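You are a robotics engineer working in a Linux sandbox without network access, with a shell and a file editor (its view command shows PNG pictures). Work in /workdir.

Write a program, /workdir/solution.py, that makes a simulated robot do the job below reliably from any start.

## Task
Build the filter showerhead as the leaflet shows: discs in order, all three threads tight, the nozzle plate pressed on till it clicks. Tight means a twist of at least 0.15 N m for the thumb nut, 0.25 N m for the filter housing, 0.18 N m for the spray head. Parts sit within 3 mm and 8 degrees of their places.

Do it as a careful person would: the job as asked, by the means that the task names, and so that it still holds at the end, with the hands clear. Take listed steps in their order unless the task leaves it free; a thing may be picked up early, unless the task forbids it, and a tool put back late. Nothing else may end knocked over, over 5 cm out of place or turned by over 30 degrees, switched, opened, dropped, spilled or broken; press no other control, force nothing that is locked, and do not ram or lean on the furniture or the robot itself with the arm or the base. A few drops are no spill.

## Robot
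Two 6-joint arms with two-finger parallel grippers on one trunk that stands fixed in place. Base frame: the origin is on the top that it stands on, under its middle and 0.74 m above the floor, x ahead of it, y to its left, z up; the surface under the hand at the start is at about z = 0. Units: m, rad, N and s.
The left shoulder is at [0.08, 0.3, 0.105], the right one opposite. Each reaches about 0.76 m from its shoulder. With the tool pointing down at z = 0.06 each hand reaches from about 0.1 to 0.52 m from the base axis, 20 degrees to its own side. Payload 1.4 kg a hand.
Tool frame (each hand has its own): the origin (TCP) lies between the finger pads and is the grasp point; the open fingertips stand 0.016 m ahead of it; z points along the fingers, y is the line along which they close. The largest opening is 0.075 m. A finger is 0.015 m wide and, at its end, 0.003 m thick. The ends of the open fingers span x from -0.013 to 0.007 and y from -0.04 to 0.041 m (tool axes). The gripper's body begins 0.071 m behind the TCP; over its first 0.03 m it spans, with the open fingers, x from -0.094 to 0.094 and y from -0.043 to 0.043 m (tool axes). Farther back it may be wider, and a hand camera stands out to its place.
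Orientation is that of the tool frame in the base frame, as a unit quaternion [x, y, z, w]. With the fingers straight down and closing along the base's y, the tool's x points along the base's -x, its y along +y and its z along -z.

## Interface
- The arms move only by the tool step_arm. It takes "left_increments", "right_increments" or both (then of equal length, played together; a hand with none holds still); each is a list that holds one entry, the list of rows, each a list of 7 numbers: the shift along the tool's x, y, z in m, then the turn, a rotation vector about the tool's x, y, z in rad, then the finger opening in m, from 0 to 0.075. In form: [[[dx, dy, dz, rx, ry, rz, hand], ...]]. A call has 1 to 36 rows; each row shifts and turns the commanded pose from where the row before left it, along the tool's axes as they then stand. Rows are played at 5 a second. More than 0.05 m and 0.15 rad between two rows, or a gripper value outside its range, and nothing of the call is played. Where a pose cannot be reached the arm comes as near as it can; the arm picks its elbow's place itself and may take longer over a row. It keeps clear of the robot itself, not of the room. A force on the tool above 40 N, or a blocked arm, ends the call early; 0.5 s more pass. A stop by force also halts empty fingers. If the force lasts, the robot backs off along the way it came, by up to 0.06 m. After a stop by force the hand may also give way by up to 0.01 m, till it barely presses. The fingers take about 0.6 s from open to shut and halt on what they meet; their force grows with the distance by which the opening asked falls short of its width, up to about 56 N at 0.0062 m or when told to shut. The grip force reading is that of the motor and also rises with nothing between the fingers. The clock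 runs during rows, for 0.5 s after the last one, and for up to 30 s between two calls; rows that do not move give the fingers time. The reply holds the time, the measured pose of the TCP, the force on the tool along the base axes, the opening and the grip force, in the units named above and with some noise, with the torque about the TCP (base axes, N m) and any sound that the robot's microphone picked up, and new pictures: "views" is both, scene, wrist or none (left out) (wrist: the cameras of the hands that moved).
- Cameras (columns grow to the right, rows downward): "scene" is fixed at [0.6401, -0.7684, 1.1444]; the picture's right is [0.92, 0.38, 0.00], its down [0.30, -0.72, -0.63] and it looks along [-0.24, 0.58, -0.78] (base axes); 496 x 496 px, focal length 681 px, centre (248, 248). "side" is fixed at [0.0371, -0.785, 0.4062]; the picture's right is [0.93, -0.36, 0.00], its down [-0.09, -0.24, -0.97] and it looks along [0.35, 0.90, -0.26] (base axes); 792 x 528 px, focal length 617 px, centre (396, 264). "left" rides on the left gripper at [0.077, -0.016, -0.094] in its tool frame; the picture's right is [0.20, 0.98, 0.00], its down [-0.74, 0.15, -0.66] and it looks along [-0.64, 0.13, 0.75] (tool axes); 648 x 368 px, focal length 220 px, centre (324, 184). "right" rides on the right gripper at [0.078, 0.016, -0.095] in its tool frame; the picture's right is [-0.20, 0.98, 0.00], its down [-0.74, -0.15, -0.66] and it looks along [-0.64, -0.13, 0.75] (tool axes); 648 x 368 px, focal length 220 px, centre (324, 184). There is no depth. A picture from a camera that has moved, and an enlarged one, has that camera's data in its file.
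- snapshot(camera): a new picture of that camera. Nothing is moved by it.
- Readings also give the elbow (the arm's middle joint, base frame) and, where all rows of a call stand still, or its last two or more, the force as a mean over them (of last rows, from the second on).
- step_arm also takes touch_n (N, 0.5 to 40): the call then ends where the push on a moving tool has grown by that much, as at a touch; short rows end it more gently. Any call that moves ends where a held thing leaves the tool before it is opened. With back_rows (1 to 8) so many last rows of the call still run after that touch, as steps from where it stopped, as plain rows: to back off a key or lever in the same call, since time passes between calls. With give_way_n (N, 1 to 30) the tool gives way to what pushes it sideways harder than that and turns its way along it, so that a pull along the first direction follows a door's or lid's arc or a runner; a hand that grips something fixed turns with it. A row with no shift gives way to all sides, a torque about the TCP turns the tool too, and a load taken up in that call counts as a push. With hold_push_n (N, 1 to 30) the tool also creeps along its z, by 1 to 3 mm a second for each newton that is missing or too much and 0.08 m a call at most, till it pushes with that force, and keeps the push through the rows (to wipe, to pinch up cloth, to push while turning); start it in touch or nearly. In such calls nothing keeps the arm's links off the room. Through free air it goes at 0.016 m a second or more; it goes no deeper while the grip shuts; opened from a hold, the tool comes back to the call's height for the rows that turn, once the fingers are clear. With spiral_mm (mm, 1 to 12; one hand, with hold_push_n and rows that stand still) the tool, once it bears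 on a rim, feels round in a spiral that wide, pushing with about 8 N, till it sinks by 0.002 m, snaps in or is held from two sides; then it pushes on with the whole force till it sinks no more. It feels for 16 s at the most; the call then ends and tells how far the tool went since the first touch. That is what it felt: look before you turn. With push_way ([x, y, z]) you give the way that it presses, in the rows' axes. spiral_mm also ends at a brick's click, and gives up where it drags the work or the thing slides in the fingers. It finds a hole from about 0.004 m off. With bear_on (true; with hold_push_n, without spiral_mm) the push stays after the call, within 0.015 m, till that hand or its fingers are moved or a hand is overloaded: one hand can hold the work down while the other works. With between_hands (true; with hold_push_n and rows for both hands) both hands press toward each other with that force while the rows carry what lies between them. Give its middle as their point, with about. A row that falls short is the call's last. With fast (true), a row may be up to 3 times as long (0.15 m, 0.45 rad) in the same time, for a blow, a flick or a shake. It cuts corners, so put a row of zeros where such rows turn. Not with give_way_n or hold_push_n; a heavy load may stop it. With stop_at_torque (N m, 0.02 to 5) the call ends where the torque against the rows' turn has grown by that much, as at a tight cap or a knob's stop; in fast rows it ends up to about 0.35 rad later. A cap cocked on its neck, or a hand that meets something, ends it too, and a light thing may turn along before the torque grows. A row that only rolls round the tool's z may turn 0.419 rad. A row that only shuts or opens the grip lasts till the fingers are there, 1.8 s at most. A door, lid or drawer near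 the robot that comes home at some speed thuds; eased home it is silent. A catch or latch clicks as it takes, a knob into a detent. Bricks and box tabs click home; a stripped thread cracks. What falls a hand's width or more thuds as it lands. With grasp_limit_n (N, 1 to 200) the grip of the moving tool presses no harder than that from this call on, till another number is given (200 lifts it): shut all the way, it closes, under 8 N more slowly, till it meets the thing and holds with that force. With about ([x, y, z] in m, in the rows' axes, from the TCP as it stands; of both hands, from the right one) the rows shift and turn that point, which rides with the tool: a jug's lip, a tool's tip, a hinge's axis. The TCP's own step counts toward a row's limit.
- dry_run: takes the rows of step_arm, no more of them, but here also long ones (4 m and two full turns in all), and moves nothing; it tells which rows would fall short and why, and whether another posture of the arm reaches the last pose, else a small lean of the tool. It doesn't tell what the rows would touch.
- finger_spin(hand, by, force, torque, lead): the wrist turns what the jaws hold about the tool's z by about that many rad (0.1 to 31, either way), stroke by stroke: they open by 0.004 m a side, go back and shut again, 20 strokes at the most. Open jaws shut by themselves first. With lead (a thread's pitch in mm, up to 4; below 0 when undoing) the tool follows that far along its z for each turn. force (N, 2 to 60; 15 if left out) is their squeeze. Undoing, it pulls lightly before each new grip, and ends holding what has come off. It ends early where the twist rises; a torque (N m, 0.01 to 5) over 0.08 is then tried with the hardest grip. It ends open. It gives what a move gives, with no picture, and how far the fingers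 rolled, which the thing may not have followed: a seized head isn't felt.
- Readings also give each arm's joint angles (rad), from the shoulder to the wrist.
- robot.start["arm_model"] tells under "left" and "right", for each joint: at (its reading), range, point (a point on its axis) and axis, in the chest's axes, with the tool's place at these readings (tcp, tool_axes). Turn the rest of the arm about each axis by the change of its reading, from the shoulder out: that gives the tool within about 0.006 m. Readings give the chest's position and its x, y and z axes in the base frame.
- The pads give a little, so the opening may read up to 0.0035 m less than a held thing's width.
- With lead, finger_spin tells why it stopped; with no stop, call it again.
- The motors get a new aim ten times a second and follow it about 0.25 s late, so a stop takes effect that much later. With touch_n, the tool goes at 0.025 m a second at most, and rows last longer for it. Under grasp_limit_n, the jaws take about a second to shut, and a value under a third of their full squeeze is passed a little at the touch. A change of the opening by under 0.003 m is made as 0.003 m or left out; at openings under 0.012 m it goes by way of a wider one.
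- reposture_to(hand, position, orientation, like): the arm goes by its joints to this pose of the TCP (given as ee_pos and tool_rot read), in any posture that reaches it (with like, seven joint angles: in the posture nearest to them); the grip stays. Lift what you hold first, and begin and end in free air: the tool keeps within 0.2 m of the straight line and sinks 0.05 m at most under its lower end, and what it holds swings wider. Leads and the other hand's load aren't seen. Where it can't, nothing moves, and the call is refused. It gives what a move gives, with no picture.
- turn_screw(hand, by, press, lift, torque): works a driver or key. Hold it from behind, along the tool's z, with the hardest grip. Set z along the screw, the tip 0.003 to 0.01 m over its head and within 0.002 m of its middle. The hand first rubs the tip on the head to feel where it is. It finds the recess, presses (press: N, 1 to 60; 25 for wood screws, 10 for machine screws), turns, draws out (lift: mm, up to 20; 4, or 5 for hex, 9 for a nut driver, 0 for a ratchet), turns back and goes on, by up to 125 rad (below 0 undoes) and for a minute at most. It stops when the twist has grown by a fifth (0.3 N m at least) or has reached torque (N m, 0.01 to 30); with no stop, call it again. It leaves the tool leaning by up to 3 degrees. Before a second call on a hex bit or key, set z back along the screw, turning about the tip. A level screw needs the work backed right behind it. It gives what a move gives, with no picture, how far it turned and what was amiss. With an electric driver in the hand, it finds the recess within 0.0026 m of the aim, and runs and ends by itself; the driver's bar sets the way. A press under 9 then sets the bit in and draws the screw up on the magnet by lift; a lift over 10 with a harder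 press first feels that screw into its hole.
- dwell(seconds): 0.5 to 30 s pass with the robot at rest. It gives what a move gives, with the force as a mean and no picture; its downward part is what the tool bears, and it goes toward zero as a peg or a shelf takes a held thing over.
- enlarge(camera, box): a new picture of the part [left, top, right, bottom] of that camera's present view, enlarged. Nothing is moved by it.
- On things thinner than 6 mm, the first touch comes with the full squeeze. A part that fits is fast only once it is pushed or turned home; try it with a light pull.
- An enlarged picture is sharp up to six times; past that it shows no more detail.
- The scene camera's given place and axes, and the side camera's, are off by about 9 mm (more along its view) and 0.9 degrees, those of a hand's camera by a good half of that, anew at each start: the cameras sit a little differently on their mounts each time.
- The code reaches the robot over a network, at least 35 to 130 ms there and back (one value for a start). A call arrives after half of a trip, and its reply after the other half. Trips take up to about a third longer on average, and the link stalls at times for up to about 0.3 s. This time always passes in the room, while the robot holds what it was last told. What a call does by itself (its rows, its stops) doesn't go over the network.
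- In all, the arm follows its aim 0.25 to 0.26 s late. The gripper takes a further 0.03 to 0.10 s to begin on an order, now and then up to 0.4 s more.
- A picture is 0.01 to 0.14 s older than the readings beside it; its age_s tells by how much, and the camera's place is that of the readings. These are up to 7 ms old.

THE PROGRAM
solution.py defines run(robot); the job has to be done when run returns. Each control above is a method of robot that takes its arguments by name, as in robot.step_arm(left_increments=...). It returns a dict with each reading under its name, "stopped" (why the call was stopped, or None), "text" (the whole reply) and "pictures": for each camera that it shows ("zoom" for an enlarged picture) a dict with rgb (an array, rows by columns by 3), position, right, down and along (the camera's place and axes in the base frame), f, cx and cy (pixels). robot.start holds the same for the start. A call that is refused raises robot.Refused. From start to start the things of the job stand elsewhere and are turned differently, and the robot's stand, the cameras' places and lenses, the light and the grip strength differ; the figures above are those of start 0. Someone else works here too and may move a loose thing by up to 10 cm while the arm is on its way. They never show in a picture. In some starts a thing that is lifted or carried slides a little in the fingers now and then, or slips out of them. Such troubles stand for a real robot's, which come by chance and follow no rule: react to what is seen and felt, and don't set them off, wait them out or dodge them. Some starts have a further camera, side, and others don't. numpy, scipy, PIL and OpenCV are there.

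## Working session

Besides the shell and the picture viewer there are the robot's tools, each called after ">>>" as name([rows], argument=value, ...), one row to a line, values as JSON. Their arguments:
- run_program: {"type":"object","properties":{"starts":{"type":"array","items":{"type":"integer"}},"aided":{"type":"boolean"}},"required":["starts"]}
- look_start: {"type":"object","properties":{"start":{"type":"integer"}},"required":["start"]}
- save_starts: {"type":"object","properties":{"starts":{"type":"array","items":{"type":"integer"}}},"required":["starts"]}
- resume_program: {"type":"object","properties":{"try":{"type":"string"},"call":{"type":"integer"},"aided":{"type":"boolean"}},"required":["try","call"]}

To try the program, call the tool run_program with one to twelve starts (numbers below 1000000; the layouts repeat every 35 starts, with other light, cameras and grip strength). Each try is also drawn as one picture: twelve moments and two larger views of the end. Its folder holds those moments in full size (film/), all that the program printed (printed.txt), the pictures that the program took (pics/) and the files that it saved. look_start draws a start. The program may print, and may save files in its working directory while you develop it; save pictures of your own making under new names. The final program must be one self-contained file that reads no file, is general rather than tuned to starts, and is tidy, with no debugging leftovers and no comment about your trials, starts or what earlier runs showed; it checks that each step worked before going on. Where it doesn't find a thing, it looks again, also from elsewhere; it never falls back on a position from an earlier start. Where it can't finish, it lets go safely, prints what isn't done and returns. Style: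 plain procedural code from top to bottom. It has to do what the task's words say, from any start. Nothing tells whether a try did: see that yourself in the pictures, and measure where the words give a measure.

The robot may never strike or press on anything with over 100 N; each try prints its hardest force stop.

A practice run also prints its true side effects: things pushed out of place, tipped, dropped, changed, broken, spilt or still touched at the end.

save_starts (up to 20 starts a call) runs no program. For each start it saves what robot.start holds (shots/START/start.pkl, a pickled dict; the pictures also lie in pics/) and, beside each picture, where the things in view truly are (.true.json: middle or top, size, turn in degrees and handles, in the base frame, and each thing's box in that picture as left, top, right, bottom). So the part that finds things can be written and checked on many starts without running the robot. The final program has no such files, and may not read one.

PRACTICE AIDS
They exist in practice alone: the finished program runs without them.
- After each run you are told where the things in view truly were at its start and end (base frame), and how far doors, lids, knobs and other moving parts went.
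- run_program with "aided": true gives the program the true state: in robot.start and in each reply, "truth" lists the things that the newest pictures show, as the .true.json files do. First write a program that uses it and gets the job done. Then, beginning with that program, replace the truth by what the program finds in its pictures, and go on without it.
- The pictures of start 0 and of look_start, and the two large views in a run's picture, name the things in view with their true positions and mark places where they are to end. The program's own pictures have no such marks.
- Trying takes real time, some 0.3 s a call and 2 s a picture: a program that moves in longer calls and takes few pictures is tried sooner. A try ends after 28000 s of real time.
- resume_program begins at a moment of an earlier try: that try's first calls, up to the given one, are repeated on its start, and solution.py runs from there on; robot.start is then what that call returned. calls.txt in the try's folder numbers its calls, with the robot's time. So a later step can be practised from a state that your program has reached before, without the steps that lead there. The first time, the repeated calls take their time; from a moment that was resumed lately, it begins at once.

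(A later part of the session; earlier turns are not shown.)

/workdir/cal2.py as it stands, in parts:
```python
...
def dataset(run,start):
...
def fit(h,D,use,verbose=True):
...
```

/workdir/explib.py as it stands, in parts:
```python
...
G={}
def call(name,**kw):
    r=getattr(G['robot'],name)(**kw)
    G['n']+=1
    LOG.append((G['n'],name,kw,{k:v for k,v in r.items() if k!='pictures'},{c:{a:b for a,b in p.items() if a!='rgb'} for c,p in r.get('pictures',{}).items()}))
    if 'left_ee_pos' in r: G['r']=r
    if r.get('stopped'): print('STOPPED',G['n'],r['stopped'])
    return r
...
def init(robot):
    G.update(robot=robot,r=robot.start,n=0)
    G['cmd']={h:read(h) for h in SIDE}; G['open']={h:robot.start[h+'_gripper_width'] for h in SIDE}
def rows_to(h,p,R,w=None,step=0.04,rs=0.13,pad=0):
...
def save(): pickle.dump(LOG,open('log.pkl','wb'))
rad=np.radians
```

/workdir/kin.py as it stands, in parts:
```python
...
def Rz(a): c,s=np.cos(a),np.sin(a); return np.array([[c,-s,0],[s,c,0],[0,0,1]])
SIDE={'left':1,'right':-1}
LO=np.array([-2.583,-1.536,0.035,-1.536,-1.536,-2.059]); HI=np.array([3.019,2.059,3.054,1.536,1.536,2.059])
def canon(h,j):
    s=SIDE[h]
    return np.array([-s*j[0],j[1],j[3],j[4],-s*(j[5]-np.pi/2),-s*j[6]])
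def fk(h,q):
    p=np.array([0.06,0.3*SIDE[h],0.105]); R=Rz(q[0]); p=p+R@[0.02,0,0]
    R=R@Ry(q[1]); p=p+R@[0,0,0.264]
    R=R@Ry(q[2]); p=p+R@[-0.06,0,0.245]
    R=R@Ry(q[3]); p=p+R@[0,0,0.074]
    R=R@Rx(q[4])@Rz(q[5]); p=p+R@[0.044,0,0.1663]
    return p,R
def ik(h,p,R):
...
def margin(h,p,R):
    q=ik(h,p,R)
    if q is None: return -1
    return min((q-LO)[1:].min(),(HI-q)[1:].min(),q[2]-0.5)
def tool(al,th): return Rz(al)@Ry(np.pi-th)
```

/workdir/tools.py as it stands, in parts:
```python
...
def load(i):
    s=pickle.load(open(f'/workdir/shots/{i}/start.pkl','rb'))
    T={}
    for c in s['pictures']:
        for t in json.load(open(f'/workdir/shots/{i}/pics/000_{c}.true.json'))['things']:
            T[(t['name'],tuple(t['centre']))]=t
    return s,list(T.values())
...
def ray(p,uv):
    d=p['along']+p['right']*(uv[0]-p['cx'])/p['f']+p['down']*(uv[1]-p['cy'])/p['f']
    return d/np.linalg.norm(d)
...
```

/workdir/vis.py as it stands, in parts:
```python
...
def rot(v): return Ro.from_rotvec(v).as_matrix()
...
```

```bash
cd /workdir; python3 - <<'E'
from cal1 import *
import pickle
np.set_printoptions(precision=1,suppress=True,linewidth=200,sign=' ')
L=pickle.load(open('runs/007_start0/log.pkl','rb')); s,T=load(0); h='left'
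p,R=np.array(s['left_ee_pos']),Ro.from_quat(s['left_tool_rot']).as_matrix()
q0=None;qp=None
for n,name,kw,r,_ in L:
    if name!='step_arm': continue
    for row in kw['left_increments'][0]:
        p=p+R@row[:3]; R=R@rot(row[3:6])
    qc=ik(h,p,R); qm=canon(h,r['left_joint angles'])
    if n==4: q0=qc
    if 4<=n<=52 and n%2==0: print(n,'cmd',(qc-q0)*1000,'meas',(qm-q0)*1000)
    if n>52: print(n,'move',np.round((qc-qp),2)*100,'err',(qm-qc)*1000)
    qp=qc
E
```

```text
4 cmd [ 0.  0.  0.  0.  0.  0.] meas [ 0.5  6.4 -7.1 10.8  8.8  1.2]
6 cmd [ 3.3  6.6 -5.8 -0.9  1.9  2.7] meas [ 1.5  8.4 -7.1 10.8  8.8  1.2]
8 cmd [  6.5  13.3 -11.6  -1.8   3.7   5.3] meas [ 3.5  8.4 -9.1  8.8  8.8  1.2]
10 cmd [  9.6  19.9 -17.5  -2.6   5.5   7.9] meas [  5.5  15.4 -12.1   8.8   8.8   3.2]
12 cmd [ 12.8  26.6 -23.4  -3.3   7.3  10.5] meas [  8.5  20.4 -16.1  10.8   8.8   6.2]
14 cmd [  9.6  19.9 -17.5  -2.6   5.5   7.9] meas [  8.5  18.4 -16.1  10.8   8.8   6.2]
16 cmd [  6.5  13.3 -11.6  -1.8   3.7   5.3] meas [  6.5  18.4 -14.1   8.8   8.8   6.2]
18 cmd [ 3.3  6.6 -5.8 -0.9  1.9  2.7] meas [  5.5  15.4 -14.1   8.8   8.8   6.2]
20 cmd [ 0.  0.  0.  0.  0.  0.] meas [ 3.5 11.4 -9.1  8.8  6.8  6.2]
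22 cmd [ 6.5 -3.4  2.9  0.3  3.7  5.3] meas [  6.5  11.4 -11.1   8.8   6.8   6.2]
24 cmd [13.  -6.7  5.8  0.7  7.5 10.7] meas [ 8.5  8.4 -7.1  8.8  8.8  6.2]
26 cmd [19.6 -9.9  8.6  1.1 11.2 16. ] meas [15.5  4.4 -5.1  8.8  8.8 11.2]
28 cmd [ 26.2 -13.2  11.4   1.5  15.   21.4] meas [24.5  1.4 -0.1  8.8 11.8 17.2]
30 cmd [19.6 -9.9  8.6  1.1 11.2 16. ] meas [20.5  1.4 -0.1  8.8 11.8 17.2]
32 cmd [13.  -6.7  5.8  0.7  7.5 10.7] meas [17.5  1.4 -0.1  8.8  9.8 17.2]
34 cmd [ 6.5 -3.4  2.9  0.3  3.7  5.3] meas [12.5  1.4 -0.1  8.8  9.8 15.2]
36 cmd [ 0.  0.  0.  0.  0.  0.] meas [ 5.5  1.4 -0.1  8.8  8.8 10.2]
38 cmd [ 0.   1.7 -9.6  7.9  0.   0. ] meas [ 3.5  1.4 -4.1  8.8  6.8  8.2]
40 cmd [  0.    3.4 -19.3  15.8   0.    0. ] meas [  3.5   1.4 -11.1  12.8   6.8   8.2]
42 cmd [  0.    5.3 -29.   23.8   0.    0. ] meas [  3.5   1.4 -21.1  19.8   6.8   8.2]
44 cmd [  0.    7.1 -38.8  31.7   0.    0. ] meas [  3.5   6.4 -37.1  29.8   6.8   8.2]
46 cmd [  0.    5.3 -29.   23.8   0.    0. ] meas [  3.5   6.4 -37.1  29.8   6.8   6.2]
48 cmd [  0.    3.4 -19.3  15.8   0.    0. ] meas [  3.5   6.4 -37.1  29.8   6.8   6.2]
50 cmd [ 0.   1.7 -9.6  7.9  0.   0. ] meas [  3.5   6.4 -28.1  24.8   6.8   6.2]
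52 cmd [ 0.  0.  0.  0.  0.  0.] meas [  3.5   6.4 -11.1  12.8   6.8   6.2]
53 move [ 0.  0.  0.  0.  0.  0.] err [  1.5   6.4 -12.1  12.8   6.8   6.2]
54 move [  8.  25. -12.  48.   2.  -1.] err [ -9.8 -11.6   6.3   0.7 -14.2   2.1]
55 move [  0.   1.  26. -28.   0.   0.] err [ -0.8 -10.8 -13.5  10.7  -7.2   1.1]
56 move [ 11.  -6.   6.  -1.  -0. -76.] err [-4.6  6.7 -5.5  1.2 -2.2  8. ]
57 move [-23.   1.  -1.   0.   0. 151.] err [  7.1  14.4 -11.3   4.3  -0.2  -6.7]
58 move [ 10. -44.  42. -50.  -3. -76.] err [-0.6  8.  -8.7  9.1 10.4  9.9]
59 move [-26.  45. -41.   5. -29. -55.] err [ 2.2 -9.8  7.2  0.4  6.5  8.7]
60 move [ 43.  10. -11.  -9.  37.  69.] err [  2.7 -10.6  15.4   2.6  -4.3  -1.7]
61 move [ -2.  52. -80.  80.  -6.  -1.] err [  3.7 -14.6  11.9  -3.9   1.8   4.6]
62 move [ 14. -39.  59. -20.   0. 102.] err [  0.9  20.2 -22.6   9.7  -2.2  -5.8]
63 move [ 25. -16.  12.  -9.  51.  21.] err [ -0.7  10.4 -10.9   8.9  -9.    0.2]
64 move [ 13.  -2. -11.  16.  27.  12.] err [ -1.    6.7   9.1   2.3 -11.3   0.4]
65 move [-103.  -55.   54.  -52. -130. -204.] err [ 0.8 -2.6  6.3 -4.4  0.7  7.6]
66 move [ 52.   3. -16.  49.  54.  69.] err [-2.9  0.   8.6 -4.5 -6.  -4.9]
67 move [ -3.  48. -13.  17.  -4.  -3.] err [  7.1 -12.   10.8  -2.7   0.3  10.2]
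68 move [-10.  -0. -28.   2.   2. -10.] err [  4.2 -12.6  19.3  -9.3  -0.2   9.1]
```

```bash
cd /workdir; python3 - <<'E'
from cal1 import *
np.set_printoptions(precision=3,suppress=True,linewidth=200)
s,T=load(0); a=s['pictures']['side']; b=s['pictures']['scene']
def ony(p,uv,y=0):
    d=ray(p,uv); return p['position']+d*(y-p['position'][1])/d[1]
for uv in [(150,395),(108,395),(192,398),(148,345),(75,200),(0,65)]: print(uv,ony(a,uv))
for uv in [(103,205),(0,30)]: print(ony(b,uv))
s,T=load(1); a=s['pictures']['side']
for uv in [(476,300),(520,160),(525,125),(510,112)]: print(uv,ony(a,uv))
# table-frame constants
import json
for i in range(35):
    s,T=load(i); D={t['name']:t for t in T}
    if 'masking tape' in D and i in (1,3,5,6,9,24,32): print(i,D['masking tape']['centre'],D['housing seal']['centre'],D['rubber washer']['centre'],D.get('leaflet',{}).get('centre'))
print({t['name'] for i in range(35) for t in load(i)[1]})
print([(i,t['name'],t['tilt'],t['centre'][2]) for i in range(35) for t in load(i)[1] if t['tilt'] not in (0,) and t['name']!='filter housing'])
print([(i,t['tilt']) for i in range(35) for t in load(i)[1] if t['tilt'] !=90 and t['name']=='filter housing'])
print([(i,t['foot_top_z']) for i in range(35) for t in load(i)[1] if t['name']=='rubber washer' and t['centre'][2]<0.019])
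print([(i,t['foot_top_z']) for i in range(35) for t in load(i)[1] if t['name']=='housing seal' and t['centre'][2]<0.0195])
E
```

```text
(150, 395) [ 0.003 -0.     0.041]
(108, 395) [-0.045  0.     0.05 ]
(192, 398) [0.054 0.    0.028]
(148, 345) [0.007 0.    0.109]
(75, 200) [-0.052  0.     0.296]
(0, 65) [-0.106  0.     0.442]
[-0.004  0.     0.103]
[-0.13   0.     0.484]
(476, 300) [-0.009 -0.     0.162]
(520, 160) [-0.134  0.     0.566]
(525, 125) [-0.144  0.     0.654]
(510, 112) [-0.097  0.     0.684]
1 [0.63, -0.61, 0.013] [0.24, -0.215, 0.02] [0.24, -0.28, 0.02] [0.589, 0.225, 0.133]
3 [0.262, -0.488, 0.013] [0.265, 0.067, 0.02] [0.217, 0.02, 0.019] None
5 [0.68, -0.56, 0.013] [0.29, -0.165, 0.02] [0.282, -0.233, 0.016] [0.643, 0.159, 0.133]
6 [0.191, -0.559, 0.013] [0.198, -0.009, 0.02] [0.152, -0.052, 0.016] [0.691, -0.003, 0.133]
9 [0.73, -0.51, 0.013] [0.346, -0.119, 0.02] [0.34, -0.18, 0.02] [0.685, 0.299, 0.133]
24 [0.58, -0.36, 0.013] [0.19, 0.035, 0.02] [0.182, -0.03, 0.016] [0.503, 0.363, 0.133]
32 [0.68, -0.46, 0.013] [0.294, -0.071, 0.02] [0.29, -0.13, 0.02] [0.661, 0.308, 0.133]
{'copper filter disc', 'filter housing', 'mesh screen', 'masking tape', 'zeolite filter disc', 'leaflet', 'rubber washer', 'nozzle plate', 'spray head', 'carbon filter disc', 'calcium filter disc', 'housing seal', 'thumb nut', 'flow limiter', 'clay filter disc'}
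[(0, 'housing seal', 1, 0.019), (3, 'rubber washer', 8, 0.019), (5, 'rubber washer', 36, 0.016), (6, 'rubber washer', 36, 0.016), (8, 'rubber washer', 34, 0.016), (12, 'rubber washer', 32, 0.016), (13, 'housing seal', 17, 0.019), (14, 'rubber washer', 34, 0.016), (15, 'rubber washer', 5, 0.019), (17, 'rubber washer', 35, 0.016), (18, 'rubber washer', 38, 0.016), (20, 'rubber washer', 36, 0.016), (22, 'rubber washer', 35, 0.016), (24, 'rubber washer', 36, 0.016), (25, 'rubber washer', 37, 0.016), (29, 'rubber washer', 37, 0.016), (30, 'rubber washer', 36, 0.016)]
[]
[(5, [0.006, 0.026]), (6, [0.007, 0.026]), (8, [0.007, 0.024]), (12, [0.008, 0.025]), (14, [0.008, 0.023]), (17, [0.008, 0.024]), (18, [0.006, 0.026]), (20, [0.008, 0.024]), (22, [0.008, 0.023]), (24, [0.008, 0.024]), (25, [0.006, 0.026]), (29, [0.007, 0.026]), (30, [0.008, 0.024])]
[(0, [0.016, 0.023]), (13, [0.005, 0.033])]
```

```bash
cd /workdir
cat > plan.py <<'E'
def turn(axis,a):
    a=np.asarray(a,float); R=np.zeros(a.shape+(3,3)); i,j=(axis+1)%3,(axis+2)%3
    R[...,axis,axis]=1; R[...,i,i]=R[...,j,j]=np.cos(a); R[...,j,i]=np.sin(a); R[...,i,j]=-np.sin(a)
    return R
def links(h,q):
    R=turn(2,q[...,0]); sh=np.array([0.06,0.3*SIDE[h],0.105])+R@[0.02,0,0]
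    R=R@turn(1,q[...,1]); el=sh+R@[0,0,0.264]
    R=R@turn(1,q[...,2]); kn=el+R@[-0.06,0,0.03]; wr=el+R@[-0.06,0,0.245]
    R=R@turn(1,q[...,3]); W=wr+R@[0,0,0.074]; mot=W+R@[-0.06,0,0]
    R=R@turn(0,q[...,4])@turn(2,q[...,5])
    return (sh,el,kn,wr,mot),W+R@[0.044,0,0.1663],R
def hand_balls(h,w):
    B=[]
    for s in (1,-1):
        for z,xs,t,r in ((0.011,(0.002,-0.008),0.0,0.005),(-0.005,(0.001,-0.018),0.004,0.007),(-0.025,(-0.002,-0.02,-0.035),0.008,0.01),(-0.048,(-0.005,-0.03,-0.055,-0.078,-0.095),0.011,0.014)):
            B+=[(x,s*(w/2+t),z,r) for x in xs]
    B+=[(x,y,-0.076,0.019) for x in (-0.012,-0.047,-0.083) for y in (-0.027,0,0.027)]
    B+=[(-0.044,0,z,0.036) for z in (-0.1,-0.135,-0.17)]
    B+=[(x,-SIDE[h]*(x+0.044)*0.14,-0.105,r) for x,r in ((0.085,0.022),(0.05,0.013),(0.025,0.013),(0,0.013))]
    return np.array(B)
def balls(h,q,w):
    (sh,el,kn,wr,mot),p,R=links(h,q); B=hand_balls(h,w)
    arm=[sh+(el-sh)*t for t in (0.3,0.55,0.8,1)]+[kn+(wr-kn)*t for t in (0,0.25,0.5,0.75,1)]+[mot]
    return np.concatenate([p[...,None,:]+np.einsum('...ij,kj->...ki',R,B[:,:3]),np.stack(arm,-2)],-2),np.r_[B[:,3],[0.045]*9,0.04]
MAST=np.array([(0,0,z,0.05) for z in (0.0,0.03)]+[(-0.3*max(z-0.1,0),0,z,0.035) for z in np.arange(0.07,0.7,0.035)])
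def clearance(h,q,w,cyls,others):
    c,r=balls(h,q,w)
    d=(c[...,2]-r).min(-1)
    dr=np.hypot(c[...,None,0]-cyls[:,0],c[...,None,1]-cyls[:,1])-cyls[:,2]; dz=c[...,None,2]-cyls[:,3]
    d=np.minimum(d,(np.where((dr>0)&(dz>0),np.hypot(dr,dz),np.maximum(dr,dz))-r[:,None]).min((-1,-2)))
    return np.minimum(d,(np.linalg.norm(c[...,None,:]-others[:,:3],axis=-1)-others[:,3]-r[:,None]).min((-1,-2)))
def route(a,b,free):
    def ok(a,b): return free(np.linspace(a,b,int(np.abs(b-a).max()/0.04)+2)).all()
    if ok(a,b): return [a,b]
    rs=np.random.RandomState(1); trees=[[(a,None)],[(b,None)]]
    for it in range(1500):
        T,U=trees[it%2],trees[1-it%2]
        x=np.clip(a+(b-a)*rs.rand()+rs.randn(6)*0.5,LO+0.08,HI-0.08)
        near=min(T,key=lambda n:np.abs(n[0]-x).sum()); x=near[0]+(x-near[0])*min(1,0.5/np.abs(x-near[0]).max())
        if not ok(near[0],x): continue
        T.append((x,near)); m=min(U,key=lambda n:np.abs(n[0]-x).sum())
        if ok(m[0],x):
            ends=[]
            for n in (T[-1],m):
                ends.append([])
                while n: ends[-1].append(n[0]); n=n[1]
            P=ends[it%2][::-1]+ends[1-it%2]; out=[P[0]]; i=0
            while i<len(P)-1:
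                i=next(j for j in range(len(P)-1,i,-1) if j==i+1 or ok(P[i],P[j])); out.append(P[i])
            return out
def qnow(h): return canon(h,G['r'][h+'_joint angles'])
def play(h,Q,**kw):
    rows=[]
    for a,b in zip(Q[:-1],Q[1:]):
        p,R=links(h,np.linspace(a,b,21))[1:]
        n=int(max(np.linalg.norm(np.diff(p,axis=0),axis=1).max()*20/0.045,np.linalg.norm(Ro.from_matrix(R[:-1].transpose(0,2,1)@R[1:]).as_rotvec(),axis=1).max()*20/0.14))+1
        for q in np.linspace(a,b,n+1)[1:]: rows+=rows_to(h,*fk(h,q),step=0.049,rs=0.149)
    rows+=[[0]*6+[G['open'][h]]]*2
    while len(rows)>36: call('step_arm',**{h+'_increments':[rows[:36]]}); rows=rows[36:]
    return call('step_arm',**{h+'_increments':[rows]},**kw)
def other(h): return 'left' if h=='right' else 'right'
def freefn(h,m=0.025):
    c,r=balls(other(h),qnow(other(h)),0.075); O=np.vstack([MAST,np.c_[c,r+0.02]])
    return lambda q:clearance(h,q,0.075,G['cyls'],O)>m
def travel(h,q,**kw):
    P=route(ik(h,*G['cmd'][h]),q,freefn(h,0.02))
    if P is None: print('no route'); return None
    return play(h,P,**kw)
def truth_world(T):
    C=[]
    for t in T:
        x,y,_=t['centre']; a=rad(t['yaw'])
        if t['name']=='leaflet':
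            for s in np.linspace(-0.2,0.2,11):
                for d,z in ((-0.07,0.1),(-0.02,0.2),(0.03,0.27)): C.append((x+s*np.cos(a)-d*np.sin(a),y+s*np.sin(a)+d*np.cos(a),0.03,z))
        elif t['name']=='filter housing': C.append((x,y,0.07,0.06))
        else: C.append((x,y,t['size'][0]/2,t['foot_top_z'][1]))
    D={t['name']:t for t in T}; a=rad(-45 if D['housing seal']['yaw']<-112 else 0)
    st=np.array(D['housing seal']['centre'])+Rz(a)@[0.07,0.17,0]; G['stand']=st
    C+=[(st[0],st[1],0.07,0.035),(st[0],st[1],0.045,0.175)]
    G['cyls']=np.array(C); G['T']=D
HOME={h:np.array([0,-0.55,1.75,1.3,0,0]) for h in SIDE}
E
cat > e3.py <<'E'
def zoom_at(h,X,half):
    P=G['last'] ; d=np.array(X)-P['position']; u=np.array([P['cx'],P['cy']])+P['f']*np.array([d@P['right'],d@P['down']])/(d@P['along'])
    x=int(np.clip(u[0]-half*1.76,0,648-half*3.52-1)); y=int(np.clip(u[1]-half,0,368-2*half))
    call('enlarge',camera=h,box=[x,y,x+int(half*3.52),y+2*half])
def run(robot):
    init(robot); T={(t['name'],t['centre'][0]):t for t in robot.start['truth']}
    truth_world(list(T.values())); rs=np.random.RandomState(0)
    things=[np.array(t['centre']) for t in T.values() if t['name'].split()[-1] in ('disc','screen','nut','plate')]
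    for h in SIDE: play(h,[qnow(h),HOME[h]])
    for h in SIDE:
        free=freefn(h,0.04); Q=[]
        while len(Q)<22:
            p=rs.uniform([0.1,-0.45,0.06],[0.6,0.45,0.27]); b=np.arctan2(p[1]-0.3*SIDE[h],p[0]-0.06)
            R=tool(b+rs.uniform(-1.6,1.6),rad(rs.uniform(-10,55)))
            if margin(h,p,R)<0.1 or not free(ik(h,p,R)): continue
            c=p+R@[0.077,0,-0.094]; s=SIDE[h]; n=0
            for X in things:
                d=(X-c)@R; z=d@[-0.64,0.13*s,0.75]; u=d@[0.2*s,0.98,0]/z*220; v=d@[-0.74,0.15*s,-0.66]/z*220
                n+=0<z<0.4 and abs(u)<290 and -160<v<(-20 if abs(u)<170 else 100)
            if n>=4 or (n>=3 and rs.rand()<0.1): Q.append(ik(h,p,R))
        while Q:
            q=Q.pop(int(np.argmin([np.abs(q-qnow(h)).max() for q in Q]))); travel(h,q,views='wrist')
        travel(h,HOME[h])
    save()
E
cat kin.py explib.py plan.py e3.py > solution.py; python3 -c "
from kin import *
print(fk('left',np.array([0,-0.55,1.75,1.3,0,0])))"
```

```text
(array([0.25718122, 0.3       , 0.25591888]), array([[-0.80114362,  0.        ,  0.59847214],
       [ 0.        ,  1.        ,  0.        ],
       [-0.59847214,  0.        , -0.80114362]]))
```

>>> run_program(starts=[0,20,8,13], aided=true)

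```text
start 0: the program ran to its end; ended at 98 s after 48 calls; force stops 0; side effects: none; picture: runs/009_start0/film.png
truly, at the start (base frame, m): housing seal middle [0.332, -0.222, 0.019], turned -85.0 degrees; mesh screen middle [0.548, -0.107, 0.004], turned 136.0 degrees; copper filter disc middle [0.422, 0.104, 0.007], turned -140.0 degrees; calcium filter disc middle [0.309, 0.22, 0.007], turned 124.0 degrees; carbon filter disc middle [0.504, 0.269, 0.007], turned 155.0 degrees; clay filter disc middle [0.542, 0.103, 0.007], turned 165.0 degrees; zeolite filter disc middle [0.411, 0.199, 0.007], turned 30.0 degrees; mesh screen middle [0.247, 0.054, 0.004], turned -2.0 degrees; flow limiter middle [0.33, -0.131, 0.01], turned 85.0 degrees; rubber washer middle [0.34, -0.28, 0.02], turned -90.0 degrees; thumb nut middle [0.33, 0.102, 0.007], turned -65.0 degrees; filter housing middle [0.605, -0.172, 0.029], turned 79.0 degrees; spray head middle [0.299, -0.025, 0.031], turned 76.0 degrees; nozzle plate middle [0.427, -0.155, 0.007], turned -76.0 degrees; leaflet middle [0.715, 0.176, 0.133], turned -90.0 degrees
truly, at the end (base frame, m): housing seal middle [0.332, -0.222, 0.019], turned -85.0 degrees; mesh screen middle [0.548, -0.107, 0.004], turned 136.0 degrees; copper filter disc middle [0.422, 0.104, 0.007], turned -140.0 degrees; calcium filter disc middle [0.309, 0.22, 0.007], turned 124.0 degrees; carbon filter disc middle [0.504, 0.269, 0.007], turned 155.0 degrees; clay filter disc middle [0.542, 0.103, 0.007], turned 165.0 degrees; zeolite filter disc middle [0.411, 0.199, 0.007], turned 30.0 degrees; mesh screen middle [0.247, 0.054, 0.004], turned -2.0 degrees; flow limiter middle [0.33, -0.131, 0.01], turned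 85.0 degrees; rubber washer middle [0.34, -0.28, 0.02], turned -90.0 degrees; thumb nut middle [0.33, 0.102, 0.007], turned -65.0 degrees; filter housing middle [0.605, -0.172, 0.029], turned 79.0 degrees; spray head middle [0.299, -0.025, 0.031], turned 76.0 degrees; nozzle plate middle [0.427, -0.155, 0.007], turned -76.0 degrees; leaflet middle [0.715, 0.176, 0.133], turned -90.0 degrees
STOPPED 46 stopped in row 18 (left hand): the arm was blocked (arm near the other arm); the commanded pose is now the measured one

start 20: the program ran to its end; ended at 96 s after 48 calls; force stops 2, the hardest at 44 N; side effects: none; picture: runs/009_start20/film.png
truly, at the start (base frame, m): housing seal middle [0.34, -0.215, 0.02], turned -90.0 degrees; mesh screen middle [0.508, 0.066, 0.004], turned 161.0 degrees; copper filter disc middle [0.478, 0.172, 0.007], turned 124.0 degrees; calcium filter disc middle [0.419, 0.343, 0.007], turned 155.0 degrees; carbon filter disc middle [0.27, -0.051, 0.007], turned 85.0 degrees; clay filter disc middle [0.177, -0.003, 0.007], turned 30.0 degrees; zeolite filter disc middle [0.524, 0.245, 0.007], turned 6.0 degrees; mesh screen middle [0.525, -0.083, 0.004], turned 160.0 degrees; flow limiter middle [0.323, -0.033, 0.01], turned 84.0 degrees; rubber washer middle [0.34, -0.276, 0.016], turned -94.0 degrees; thumb nut middle [0.349, 0.224, 0.007], turned 51.0 degrees; filter housing middle [0.542, -0.355, 0.029], turned 5.0 degrees; spray head middle [0.233, -0.327, 0.031], turned -155.0 degrees; nozzle plate middle [0.65, -0.147, 0.007], turned -84.0 degrees; leaflet middle [0.699, 0.148, 0.133], turned -93.0 degrees
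truly, at the end (base frame, m): housing seal middle [0.34, -0.215, 0.02], turned -90.0 degrees; mesh screen middle [0.508, 0.066, 0.004], turned 161.0 degrees; copper filter disc middle [0.478, 0.172, 0.007], turned 124.0 degrees; calcium filter disc middle [0.419, 0.343, 0.007], turned 155.0 degrees; carbon filter disc middle [0.27, -0.051, 0.007], turned 85.0 degrees; clay filter disc middle [0.177, -0.003, 0.007], turned 30.0 degrees; zeolite filter disc middle [0.524, 0.245, 0.007], turned 6.0 degrees; mesh screen middle [0.525, -0.083, 0.004], turned 160.0 degrees; flow limiter middle [0.323, -0.033, 0.01], turned 84.0 degrees; rubber washer middle [0.34, -0.276, 0.016], turned -94.0 degrees; thumb nut middle [0.349, 0.224, 0.007], turned 51.0 degrees; filter housing middle [0.542, -0.355, 0.029], turned 5.0 degrees; spray head middle [0.233, -0.327, 0.031], turned -155.0 degrees; nozzle plate middle [0.65, -0.147, 0.007], turned -84.0 degrees
STOPPED 44 stopped in row 5 (right hand): the force on the tool passed its limit at 44 N (the readings are from after the stop); the commanded pose is now the measured one
STOPPED 45 stopped in row 5 (right hand): the force on the tool passed its limit at 40 N (the readings are from after the stop); the commanded pose is now the measured one

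start 8: the program ran to its end; ended at 97 s after 48 calls; force stops 0; side effects: none; picture: runs/009_start8/film.png
truly, at the start (base frame, m): housing seal middle [0.221, 0.032, 0.02], turned -135.0 degrees; mesh screen middle [0.55, 0.181, 0.004], turned 110.0 degrees; copper filter disc middle [0.509, 0.107, 0.007], turned -24.0 degrees; calcium filter disc middle [0.291, 0.366, 0.007], turned -157.0 degrees; carbon filter disc middle [0.328, -0.007, 0.007], turned -65.0 degrees; clay filter disc middle [0.48, 0.224, 0.007], turned -45.0 degrees; zeolite filter disc middle [0.443, 0.005, 0.007], turned -59.0 degrees; mesh screen middle [0.658, 0.23, 0.004], turned 46.0 degrees; flow limiter middle [0.078, -0.013, 0.01], turned -9.0 degrees; rubber washer middle [0.178, -0.005, 0.016], turned -140.0 degrees; thumb nut middle [0.574, 0.45, 0.007], turned 56.0 degrees; filter housing middle [0.193, -0.145, 0.029], turned 7.0 degrees; spray head middle [0.397, -0.23, 0.031], turned -95.0 degrees; nozzle plate middle [0.534, -0.094, 0.007], turned 2.0 degrees; masking tape middle [0.226, -0.523, 0.013], turned -140.0 degrees; leaflet middle [0.752, 0.089, 0.133], turned -134.0 degrees
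truly, at the end (base frame, m): housing seal middle [0.221, 0.032, 0.02], turned -135.0 degrees; mesh screen middle [0.55, 0.181, 0.004], turned 110.0 degrees; copper filter disc middle [0.509, 0.107, 0.007], turned -24.0 degrees; calcium filter disc middle [0.291, 0.366, 0.007], turned -157.0 degrees; carbon filter disc middle [0.328, -0.007, 0.007], turned -65.0 degrees; clay filter disc middle [0.48, 0.224, 0.007], turned -45.0 degrees; zeolite filter disc middle [0.443, 0.005, 0.007], turned -59.0 degrees; mesh screen middle [0.658, 0.23, 0.004], turned 46.0 degrees; flow limiter middle [0.078, -0.013, 0.01], turned -9.0 degrees; rubber washer middle [0.178, -0.005, 0.016], turned -140.0 degrees; thumb nut middle [0.574, 0.45, 0.007], turned 56.0 degrees; filter housing middle [0.193, -0.145, 0.029], turned 7.0 degrees; spray head middle [0.397, -0.23, 0.031], turned -95.0 degrees; nozzle plate middle [0.534, -0.094, 0.007], turned 2.0 degrees; masking tape middle [0.226, -0.523, 0.013], turned -140.0 degrees

start 13: the program ran to its end; ended at 102 s after 48 calls; force stops 0; side effects: none; picture: runs/009_start13/film.png
truly, at the start (base frame, m): housing seal middle [0.351, -0.219, 0.019], turned -93.0 degrees; mesh screen middle [0.52, 0.139, 0.004], turned -164.0 degrees; copper filter disc middle [0.49, 0.333, 0.007], turned 81.0 degrees; calcium filter disc middle [0.325, 0.108, 0.007], turned 118.0 degrees; carbon filter disc middle [0.454, 0.245, 0.007], turned -145.0 degrees; clay filter disc middle [0.217, 0.084, 0.007], turned 78.0 degrees; zeolite filter disc middle [0.305, 0.206, 0.007], turned -119.0 degrees; mesh screen middle [0.314, -0.047, 0.004], turned 84.0 degrees; flow limiter middle [0.566, -0.163, 0.01], turned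 118.0 degrees; rubber washer middle [0.34, -0.28, 0.02], turned -90.0 degrees; thumb nut middle [0.536, 0.218, 0.007], turned 102.0 degrees; filter housing middle [0.204, -0.409, 0.029], turned 137.0 degrees; spray head middle [0.524, 0.011, 0.031], turned 78.0 degrees; nozzle plate middle [0.494, -0.117, 0.007], turned -17.0 degrees; leaflet middle [0.697, 0.143, 0.133], turned -91.0 degrees
truly, at the end (base frame, m): housing seal middle [0.351, -0.219, 0.019], turned -93.0 degrees; mesh screen middle [0.52, 0.139, 0.004], turned -164.0 degrees; copper filter disc middle [0.49, 0.333, 0.007], turned 81.0 degrees; calcium filter disc middle [0.325, 0.108, 0.007], turned 118.0 degrees; carbon filter disc middle [0.454, 0.245, 0.007], turned -145.0 degrees; clay filter disc middle [0.217, 0.084, 0.007], turned 78.0 degrees; zeolite filter disc middle [0.305, 0.206, 0.007], turned -119.0 degrees; mesh screen middle [0.314, -0.047, 0.004], turned 84.0 degrees; flow limiter middle [0.566, -0.163, 0.01], turned 118.0 degrees; rubber washer middle [0.34, -0.28, 0.02], turned -90.0 degrees; thumb nut middle [0.536, 0.218, 0.007], turned 102.0 degrees; filter housing middle [0.204, -0.409, 0.029], turned 137.0 degrees; spray head middle [0.524, 0.011, 0.031], turned 78.0 degrees; nozzle plate middle [0.494, -0.117, 0.007], turned -17.0 degrees
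```

```bash
cd /workdir; cat runs/009*/printed.txt; ls -la --time-style=full-iso runs/009*/log.pkl
```

```text
STOPPED 46 stopped in row 18 (left hand): the arm was blocked (arm near the other arm); the commanded pose is now the measured one
STOPPED 44 stopped in row 5 (right hand): the force on the tool passed its limit at 44 N (the readings are from after the stop); the commanded pose is now the measured one
STOPPED 45 stopped in row 5 (right hand): the force on the tool passed its limit at 40 N (the readings are from after the stop); the commanded pose is now the measured one
-rw-r--r-- 1 agent agent 236524 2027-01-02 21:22:24.405716119 +0000 runs/009_start0/log.pkl
-rw-r--r-- 1 agent agent 235336 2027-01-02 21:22:27.236617211 +0000 runs/009_start13/log.pkl
-rw-r--r-- 1 agent agent 237413 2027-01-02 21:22:23.489212403 +0000 runs/009_start20/log.pkl
-rw-r--r-- 1 agent agent 237978 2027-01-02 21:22:24.492617079 +0000 runs/009_start8/log.pkl
```

```bash
cd /workdir; cat kin.py explib.py plan.py > lib0.py; python3 - <<'E'
from lib0 import *
for run,ns in (('runs/009_start0',(45,46,47)),('runs/009_start20',(43,44,45,46))):
    L=pickle.load(open(run+'/log.pkl','rb'))
    for n in ns:
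        r=L[n-1][3]; print(n,list(L[n-1][2])[0],len(list(L[n-1][2].values())[0][0]),r['t'],r['right_ee_pos'],canon('right',r['right_joint angles']),r['right_ft_force'],r['left_ee_pos'],r['left_ft_force'])
        c,ra=balls('right',canon('right',r['right_joint angles']),0.075); c2,r2=balls('left',canon('left',r['left_joint angles']),0.075)
        d=np.linalg.norm(c[:,None]-c2,axis=2)-ra[:,None]-r2; print('   arm-arm',d.min(),np.unravel_index(d.argmin(),d.shape),'mast',(np.linalg.norm(c[:,None]-MAST[:,:3],axis=2)-ra[:,None]-MAST[:,3]).min(), 'low',(c[:,2]-ra).min())
E
ls runs/009_start20/film; python3 -c "
from PIL import Image; print(Image.open('/workdir/runs/009_start20/film.png').size)"
```

```text
45 right_increments 11 92.0 [0.5601, -0.15, 0.1555] [ 0.234   0.923   0.375   1.414  -0.3558 -0.752 ] [1.4, 0.0, 0.8] [0.259, 0.2991, 0.2514] [-0.6, -0.2, -0.9]
   arm-arm 0.38683795480173194 (np.int64(11), np.int64(23)) mast 0.23837353085336818 low 0.10779170583065202
46 right_increments 20 96.1 [0.2786, 0.1785, 0.1668] [1.107  1.08   0.009  1.541  0.0032 0.464 ] [-0.8, -1.0, -1.6] [0.2592, 0.2991, 0.2515] [0.0, 1.0, 0.1]
   arm-arm 0.01614086975295985 (np.int64(10), np.int64(15)) mast 0.1309430242004496 low 0.0973292064425602
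47 right_increments 4 96.9 [0.279, 0.1783, 0.1668] [1.105  1.08   0.009  1.541  0.0032 0.464 ] [-0.4, -0.8, -1.2] [0.2592, 0.299, 0.2514] [0.5, 0.0, -0.6]
   arm-arm 0.01723008830892582 (np.int64(10), np.int64(15)) mast 0.13133152377470622 low 0.0973292064425602
43 right_increments 6 85.7 [0.3802, -0.0617, 0.1277] [0.609  0.524  1.127  1.494  0.1882 1.543 ] [2.3, -0.3, 1.2] [0.2569, 0.2997, 0.2551] [1.2, -1.5, -0.6]
   arm-arm 0.2124035487990865 (np.int64(36), np.int64(15)) mast 0.2140126777307685 low 0.11166689194412686
44 right_increments 5 87.2 [0.3922, -0.0582, 0.1337] [ 0.511   0.265   1.532   1.035  -0.0258  1.426 ] [0.5, 0.7, -0.5] [0.2569, 0.2994, 0.2551] [0.1, -0.4, -0.1]
   arm-arm 0.2335421270319041 (np.int64(36), np.int64(18)) mast 0.2228583263828556 low 0.10666850460955396
45 right_increments 8 88.6 [0.421, -0.0771, 0.0971] [0.545  0.265  1.674  0.806  0.2282 1.314 ] [-0.3, -0.7, 0.2] [0.2569, 0.2993, 0.255] [-0.2, -0.2, 0.0]
   arm-arm 0.2566683924450057 (np.int64(36), np.int64(13)) mast 0.22150412191781263 low 0.06920277582409393
46 right_increments 6 90.4 [0.4595, -0.1272, 0.2293] [0.351  0.239  1.236  1.061  0.0502 0.866 ] [-0.2, 0.7, -0.3] [0.2569, 0.2993, 0.255] [0.8, 0.2, 0.6]
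   arm-arm 0.30476782203861663 (np.int64(36), np.int64(23)) mast 0.22933934140390946 low 0.1369487551881755
00_0s.png
01_6s.png
02_19s.png
03_26s.png
04_39s.png
05_46s.png
06_59s.png
07_64s.png
08_76s.png
09_83s.png
10_96s.png
11_96s.png
(1280, 1000)
```

```bash
cd /workdir; python3 - <<'E'
from lib0 import *
import glob
from tools import load
for run in sorted(glob.glob('runs/009*')):
    L=pickle.load(open(run+'/log.pkl','rb')); s,T=load(int(run.split('start')[1]))
    cmd={h:(np.array(s[h+'_ee_pos']),Ro.from_quat(s[h+'_tool_rot']).as_matrix()) for h in SIDE}; E={h:[] for h in SIDE}
    for n,name,kw,r,_ in L:
        h=list(kw)[0].split('_')[0]; p,R=cmd[h]
        for row in kw[h+'_increments'][0]: p=p+R@row[:3]; R=R@Ro.from_rotvec(row[3:6]).as_matrix()
        cmd[h]=p,R
        e=(canon(h,r[h+'_joint angles'])-ik(h,p,R))*1000; dp=(r[h+'_ee_pos']-p)*1000
        extra=[l for l in r['text'].split('\n') if not l.startswith(('t:','left_','right_','chest','left j','right j'))]
        if extra or abs(dp).max()>15: print(run,n,h,dp.round(),e.round(),ik(h,p,R).round(2),extra)
        else: E[h].append(e)
    for h in SIDE: print(run,h,np.mean(E[h],0).round(),np.std(E[h],0).round())
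E
```

```text
runs/009_start0 41 right [34. 29. -6.] [-100.  234.  -11. -184.  -99. -113.] [ 0.92 -1.05  2.59  0.85 -0.49 -0.46] ["right hand out of reach, approached as far as the arm can: row 2 (row 2: the arm would meet the robot's body; short by 0.011 m and 0.017 rad)"]
runs/009_start0 42 right [ 31.  41. -12.] [108. 126. -94. -84.  30.  76.] [-0.05  0.14  1.8   0.73 -0.75 -0.92] []
runs/009_start0 43 right [ 36.  30. -11.] [ 217.   84.   10. -289.   41.  264.] [-0.25 -0.53  2.24  1.34 -0.86 -1.45] []
runs/009_start0 44 right [ 31.  32. -12.] [ 112.  118.  -83. -146.  -10.  127.] [ 0.04 -0.    2.1   1.25 -0.93 -1.83] []
runs/009_start0 45 right [36. 44. -7.] [  53.  203. -317.   32.  -74.  -97.] [ 0.18  0.72  0.69  1.38 -0.28 -0.66] ['right hand out of reach, approached as far as the arm can: row 9 (row 9: joint 4 at its end (1 is at the shoulder); short by 0.024 m and 0.122 rad)']
runs/009_start0 46 right [79. 86. 35.] [ -170.   649. -1259.   363.  -306.  -378.] [1.28 0.43 1.27 1.18 0.31 0.84] ['stops so far: 1', 'stopped in row 18 (left hand): the arm was blocked (arm near the other arm); the commanded pose is now the measured one']
runs/009_start0 47 right [51. 80. 90.] [ -159.   625. -1461.   610.  -448.  -515.] [1.26 0.46 1.47 0.93 0.45 0.98] ['right hand out of reach, approached as far as the arm can: row 1 (row 1: joint 3, 4 at its end (1 is at the shoulder); short by 0.032 m and 0.105 rad)', 'stops so far: 1']
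runs/009_start0 48 right [ 25. 480. -85.] [ 1093.  1561. -1607.   170.   -26.   471.] [ 0.   -0.55  1.75  1.3   0.    0.  ] ["right hand out of reach, approached as far as the arm can: row 1 (row 1: the arm can't take that pose from this posture; short by 0.02 m and 0.087 rad)", 'stops so far: 1']
runs/009_start0 left [ 1.  2. -2.  4.  2.  2.] [ 6. 10. 11.  9.  8.  9.]
runs/009_start0 right [-2. -3.  2.  2. -2.  1.] [ 6.  8. 12. 10.  9.  7.]
runs/009_start13 left [ 1.  0.  2.  3. -1.  2.] [ 6. 10. 13.  8.  8.  9.]
runs/009_start13 right [-1. -2.  2. -1. -0. -1.] [ 4. 11. 13. 10.  7.  7.]
runs/009_start20 29 right [112.   4.   9.] [-326.  249.  -18. -304.  190.  175.] [ 1.06 -1.13  2.53  0.94 -0.25 -0.23] ["right hand out of reach, approached as far as the arm can: row 4 (row 4: the arm would meet the robot's body; short by 0.016 m and 0.07 rad)"]
runs/009_start20 30 right [ 76. -70.   7.] [-390.  113. -119.  -54.   32.  178.] [ 0.64 -0.18  1.74  1.4  -0.18 -0.75] []
runs/009_start20 31 right [  34. -201.   12.] [-443.   64. -130.   15.   36.  125.] [ 0.23  0.45  1.33  0.96 -0.24 -0.52] []
runs/009_start20 32 right [   6. -199.    7.] [-443.   64. -132.   23.    1.  113.] [ 0.16  0.68  0.88  1.33 -0.11 -0.41] []
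runs/009_start20 33 right [  16. -184.    5.] [-440.   55.  -94.   -8.   40.  142.] [ 0.17  0.38  0.99  1.35 -0.22 -0.46] []
runs/009_start20 34 right [  51. -233.   19.] [-451.   29.  -91.  -48.   54.  147.] [ 0.21  0.56  1.36  0.71 -0.56 -0.75] []
runs/009_start20 35 right [  44. -192.    3.] [-444.   47.  -71.  -66.   13.  154.] [ 0.2   0.47  1.2   1.26 -0.56 -1.19] []
runs/009_start20 36 right [ 115. -100.   15.] [-417.   82. -124. -107.   37.  182.] [ 0.56 -0.05  1.86  1.14 -0.64 -1.26] []
runs/009_start20 37 right [118. -85.  10.] [-403.   76. -106. -154.   19.  230.] [ 0.53 -0.04  2.03  1.09 -0.76 -1.49] []
runs/009_start20 38 right [191. -68.  11.] [-529.  197. -294.   63.   19.   40.] [ 1.21  0.18  1.65  1.05 -0.11 -0.42] []
runs/009_start20 39 right [166. -87.  13.] [-491.  226. -395.  128.   -1.   61.] [ 1.04  0.39  1.33  1.34 -0.   -0.03] []
runs/009_start20 40 right [ 134. -140.   11.] [-482.  207. -304.  114.   32.   86.] [0.93 0.13 1.34 1.14 0.49 0.68] []
runs/009_start20 41 right [ 133. -114.   18.] [-465.  176. -299.   85.   19.   89.] [0.83 0.2  1.42 1.3  0.21 0.77] []
runs/009_start20 42 right [ 130. -200.   -1.] [-570.   39.  -94.  138.  -94.  101.] [0.98 0.6  0.74 1.39 0.4  0.75] ['right hand out of reach, approached as far as the arm can: row 2 (row 2: joint 4 at its end (1 is at the shoulder); short by 0.007 m and 0.017 rad)']
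runs/009_start20 43 right [ 157. -124.    9.] [-555.   37.  -94.   90. -105.   74.] [1.16 0.49 1.22 1.4  0.29 1.47] []
runs/009_start20 44 right [191. -20. -12.] [-479.  147.  -71. -353. -121.  183.] [0.99 0.12 1.6  1.39 0.1  1.24] ['stops so far: 1, the hardest at 44 N', 'stopped in row 5 (right hand): the force on the tool passed its limit at 44 N (the readings are from after the stop); the commanded pose is now the measured one']
runs/009_start20 45 right [146. -25.  29.] [-508.  281. -467.  191. -365.  394.] [ 1.05 -0.02  2.14  0.61  0.59  0.92] ['stops so far: 2, the hardest at 44 N', 'stopped in row 5 (right hand): the force on the tool passed its limit at 40 N (the readings are from after the stop); the commanded pose is now the measured one']
runs/009_start20 46 right [ 177. -108.   10.] [-688.  274. -346.   62. -389.  306.] [ 1.04 -0.04  1.58  1.    0.44  0.56] ['stops so far: 2, the hardest at 44 N']
runs/009_start20 47 right [ 200. -106.   33.] [-657.  223. -238. -115. -288.  405.] [ 0.99 -0.1   1.74  0.73  0.    0.  ] ['stops so far: 2, the hardest at 44 N']
runs/009_start20 48 right [  2. -21. -65.] [-361.  107.  182.  -19. -190.  468.] [ 0.   -0.55  1.75  1.3   0.   -0.  ] ['stops so far: 2, the hardest at 44 N']
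runs/009_start20 left [-3. -5.  1.  4. -1. -3.] [ 7. 11. 15. 12.  9. 10.]
runs/009_start20 right [ 2. -7.  5.  6.  4.  5.] [3. 7. 8. 6. 6. 6.]
runs/009_start8 left [ 1. -0.  1.  3. -0.  1.] [ 9. 10. 10.  9. 10.  8.]
runs/009_start8 right [-2.  3. -1. -1. -0.  1.] [ 8. 12. 13. 14.  9.  8.]
```

```bash
cd /workdir; cat > cal3.py <<'E'
from cal2 import *
from multiprocessing import Pool
def job(a): return dataset(*a)
if __name__=='__main__':
    R=[(f'runs/009_start{i}',i) for i in (0,20,8,13)]
    with Pool(2) as P: DS=P.map(job,R)
    for D,r in zip(DS,R):
        print(r)
        for h in SIDE:
            print([(d['n'],round(float(d['sc']),2)) for d in D[h]])
            x,res,DD=fit(h,D[h],[1,1,1,1,0])
E
time python3 cal3.py
```

```text
('runs/009_start0', 0)
[(9, 0.7), (9, 0.61), (7, 0.66), (7, 0.62), (7, 0.58), (7, 0.53), (9, 0.48), (5, 0.68), (7, 0.56), (5, 0.64), (7, 0.44), (6, 0.5), (7, 0.65), (6, 0.64), (5, 0.59), (8, 0.63), (9, 0.63), (7, 0.68), (7, 0.72), (8, 0.62), (9, 0.53), (8, 0.59)]
left 21 [1, 1, 1, 1, 0] rms mm [0.77 1.03 0.9 ] deg [0.15 0.18 0.22]
  off [-0.41  0.06  0.12 -3.8  -2.51  0.41] comp [0.   0.05 0.08 0.34 0.54 0.  ] mount [  7.2   -0.54 -11.97] [-0.59  0.19  0.02] 
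  base [-11.75  -5.87   3.63] [-0.1  -0.61 -0.02] play [0. 0. 0. 0. 0. 0.]
[(9, 0.61), (6, 0.47), (9, 0.4), (9, 0.43), (8, 0.55), (8, 0.56), (9, 0.53), (9, 0.53), (9, 0.46), (6, 0.49), (7, 0.61), (6, 0.61), (7, 0.53), (6, 0.49), (5, 0.5), (7, 0.4), (9, 0.51), (9, 0.48), (9, 0.47), (7, 0.55), (7, 0.68), (7, 0.55)]
right 19 [1, 1, 1, 1, 0] rms mm [4.5  2.01 1.28] deg [0.18 0.18 0.29]
  off [ 0.47  0.34 -0.53  6.19  1.4   0.59] comp [ 0.    0.05 -0.05  0.89  0.15 -0.  ] mount [7.06 4.8  4.75] [-0.03 -0.83 -0.06] 
  base [26.4   0.33 -3.94] [-0.59 -0.64  0.02] play [ 0. -0. -0.  0.  0.  0.]
('runs/009_start20', 20)
[(6, 0.66), (7, 0.59), (8, 0.53), (7, 0.55), (7, 0.47), (4, 0.59), (8, 0.42), (6, 0.66), (7, 0.57), (6, 0.66), (6, 0.6), (7, 0.62), (5, 0.63), (5, 0.64), (3, 0.61), (5, 0.7), (5, 0.44), (6, 0.65), (6, 0.65), (8, 0.56), (7, 0.58), (5, 0.51)]
left 20 [1, 1, 1, 1, 0] rms mm [0.77 0.88 0.69] deg [0.15 0.13 0.17]
  off [-0.13 -0.25 -0.46  4.31  0.98  1.  ] comp [ 0.    0.05  0.05  0.3   0.73 -0.  ] mount [ 2.29  6.12 -0.23] [-0.67 -0.36 -0.08] 
  base [17.42  3.01 -5.41] [ 0.06 -0.49 -0.01] play [-0. -0.  0.  0.  0.  0.]
[(5, 0.4), (5, 0.47), (8, 0.44), (2, 0.34), (5, 0.57), (2, 0.19), (1, 0.79), (2, 0.82), (2, 0.48), (7, 0.49), (9, 0.54), (9, 0.52), (7, 0.44), (7, 0.53), (1, 0.87), (2, 0.6), (2, 0.77), (3, 0.59), (4, 0.6), (2, 0.53), (2, 0.72), (2, 0.8)]
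right 8 [1, 1, 1, 1, 0] rms mm [0.73 1.05 1.09] deg [0.18 0.15 0.23]
  off [-0.5   0.63 -0.81  1.4  -0.25 -3.24] comp [ 0.    0.02  0.07 -0.24  0.05 -0.  ] mount [ 1.1   5.61 -2.59] [-0.09  0.34 -0.2 ] 
  base [5.03 2.57 0.8 ] [-0.15 -0.65 -0.02] play [-0.  0.  0.  0. -0.  0.]
('runs/009_start8', 8)
[(5, 0.65), (8, 0.58), (8, 0.57), (9, 0.5), (7, 0.49), (9, 0.53), (8, 0.39), (8, 0.37), (8, 0.32), (6, 0.42), (6, 0.47), (4, 0.55), (8, 0.3), (7, 0.33), (7, 0.38), (6, 0.33), (6, 0.41), (6, 0.67), (7, 0.61), (8, 0.51), (8, 0.36), (7, 0.6)]
left 12 [1, 1, 1, 1, 0] rms mm [0.48 1.18 0.35] deg [0.08 0.12 0.21]
  off [-0.84 -0.11  1.57  3.69 -2.4   3.06] comp [ 0.    0.04 -0.16  0.24  0.61 -0.  ] mount [-3.4   7.26  4.87] [ 0.08  0.2  -0.03] 
  base [18.99 -5.13 -2.03] [ 0.01 -0.59 -0.03] play [-0. -0.  0.  0.  0.  0.]
[(7, 0.59), (7, 0.52), (6, 0.61), (9, 0.52), (6, 0.31), (7, 0.38), (6, 0.37), (9, 0.51), (7, 0.48), (9, 0.55), (8, 0.56), (7, 0.62), (7, 0.59), (7, 0.55), (8, 0.54), (8, 0.53), (9, 0.51), (8, 0.55), (8, 0.56), (5, 0.57), (7, 0.45), (7, 0.55)]
right 18 [1, 1, 1, 1, 0] rms mm [0.63 1.08 1.05] deg [0.12 0.18 0.2 ]
  off [-0.05  0.65 -1.08  3.03 -0.51 -1.25] comp [-0.    0.    0.32 -0.    0.03  0.  ] mount [-0.36  2.55  5.41] [ 0.55  0.45 -0.11] 
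  base [15.56 -2.24  4.73] [-0.14 -0.62 -0.  ] play [-0. -0.  0.  0.  0.  0.]
('runs/009_start13', 13)
[(4, 0.71), (7, 0.64), (6, 0.63), (9, 0.67), (8, 0.52), (8, 0.6), (8, 0.63), (9, 0.62), (7, 0.59), (7, 0.61), (7, 0.57), (6, 0.59), (4, 0.72), (4, 0.55), (5, 0.61), (4, 0.63), (7, 0.65), (6, 0.68), (5, 0.61), (4, 0.73), (7, 0.58), (7, 0.55)]
left 22 [1, 1, 1, 1, 0] rms mm [0.84 0.65 1.03] deg [0.13 0.16 0.18]
  off [ 0.1  -0.   -1.98  2.79 -0.08  0.15] comp [0.   0.08 0.38 0.3  0.23 0.  ] mount [-0.69  3.72  3.4 ] [ 0.24  0.09 -0.07] 
  base [11.1   1.12 -3.05] [ 0.04 -0.57  0.  ] play [ 0. -0.  0.  0.  0.  0.]
[(8, 0.6), (7, 0.58), (7, 0.64), (5, 0.69), (8, 0.56), (5, 0.59), (8, 0.53), (9, 0.55), (7, 0.48), (8, 0.58), (9, 0.5), (8, 0.51), (7, 0.53), (8, 0.53), (8, 0.58), (9, 0.58), (7, 0.54), (6, 0.42), (6, 0.68), (4, 0.64), (4, 0.66), (7, 0.63)]
right 21 [1, 1, 1, 1, 0] rms mm [0.7  1.05 0.79] deg [0.08 0.1  0.18]
  off [ 0.13 -0.17  0.32 -4.51  0.29 -0.01] comp [ 0.    0.05 -0.02  0.42  0.24 -0.  ] mount [-8.07 -7.07  3.83] [ 0.6  -0.29  0.1 ] 
  base [-16.69  -0.55   1.64] [-0.11 -0.75  0.  ] play [-0. -0. -0.  0.  0.  0.]
real	0m48.710s
user	1m19.574s
sys	0m0.943s
```

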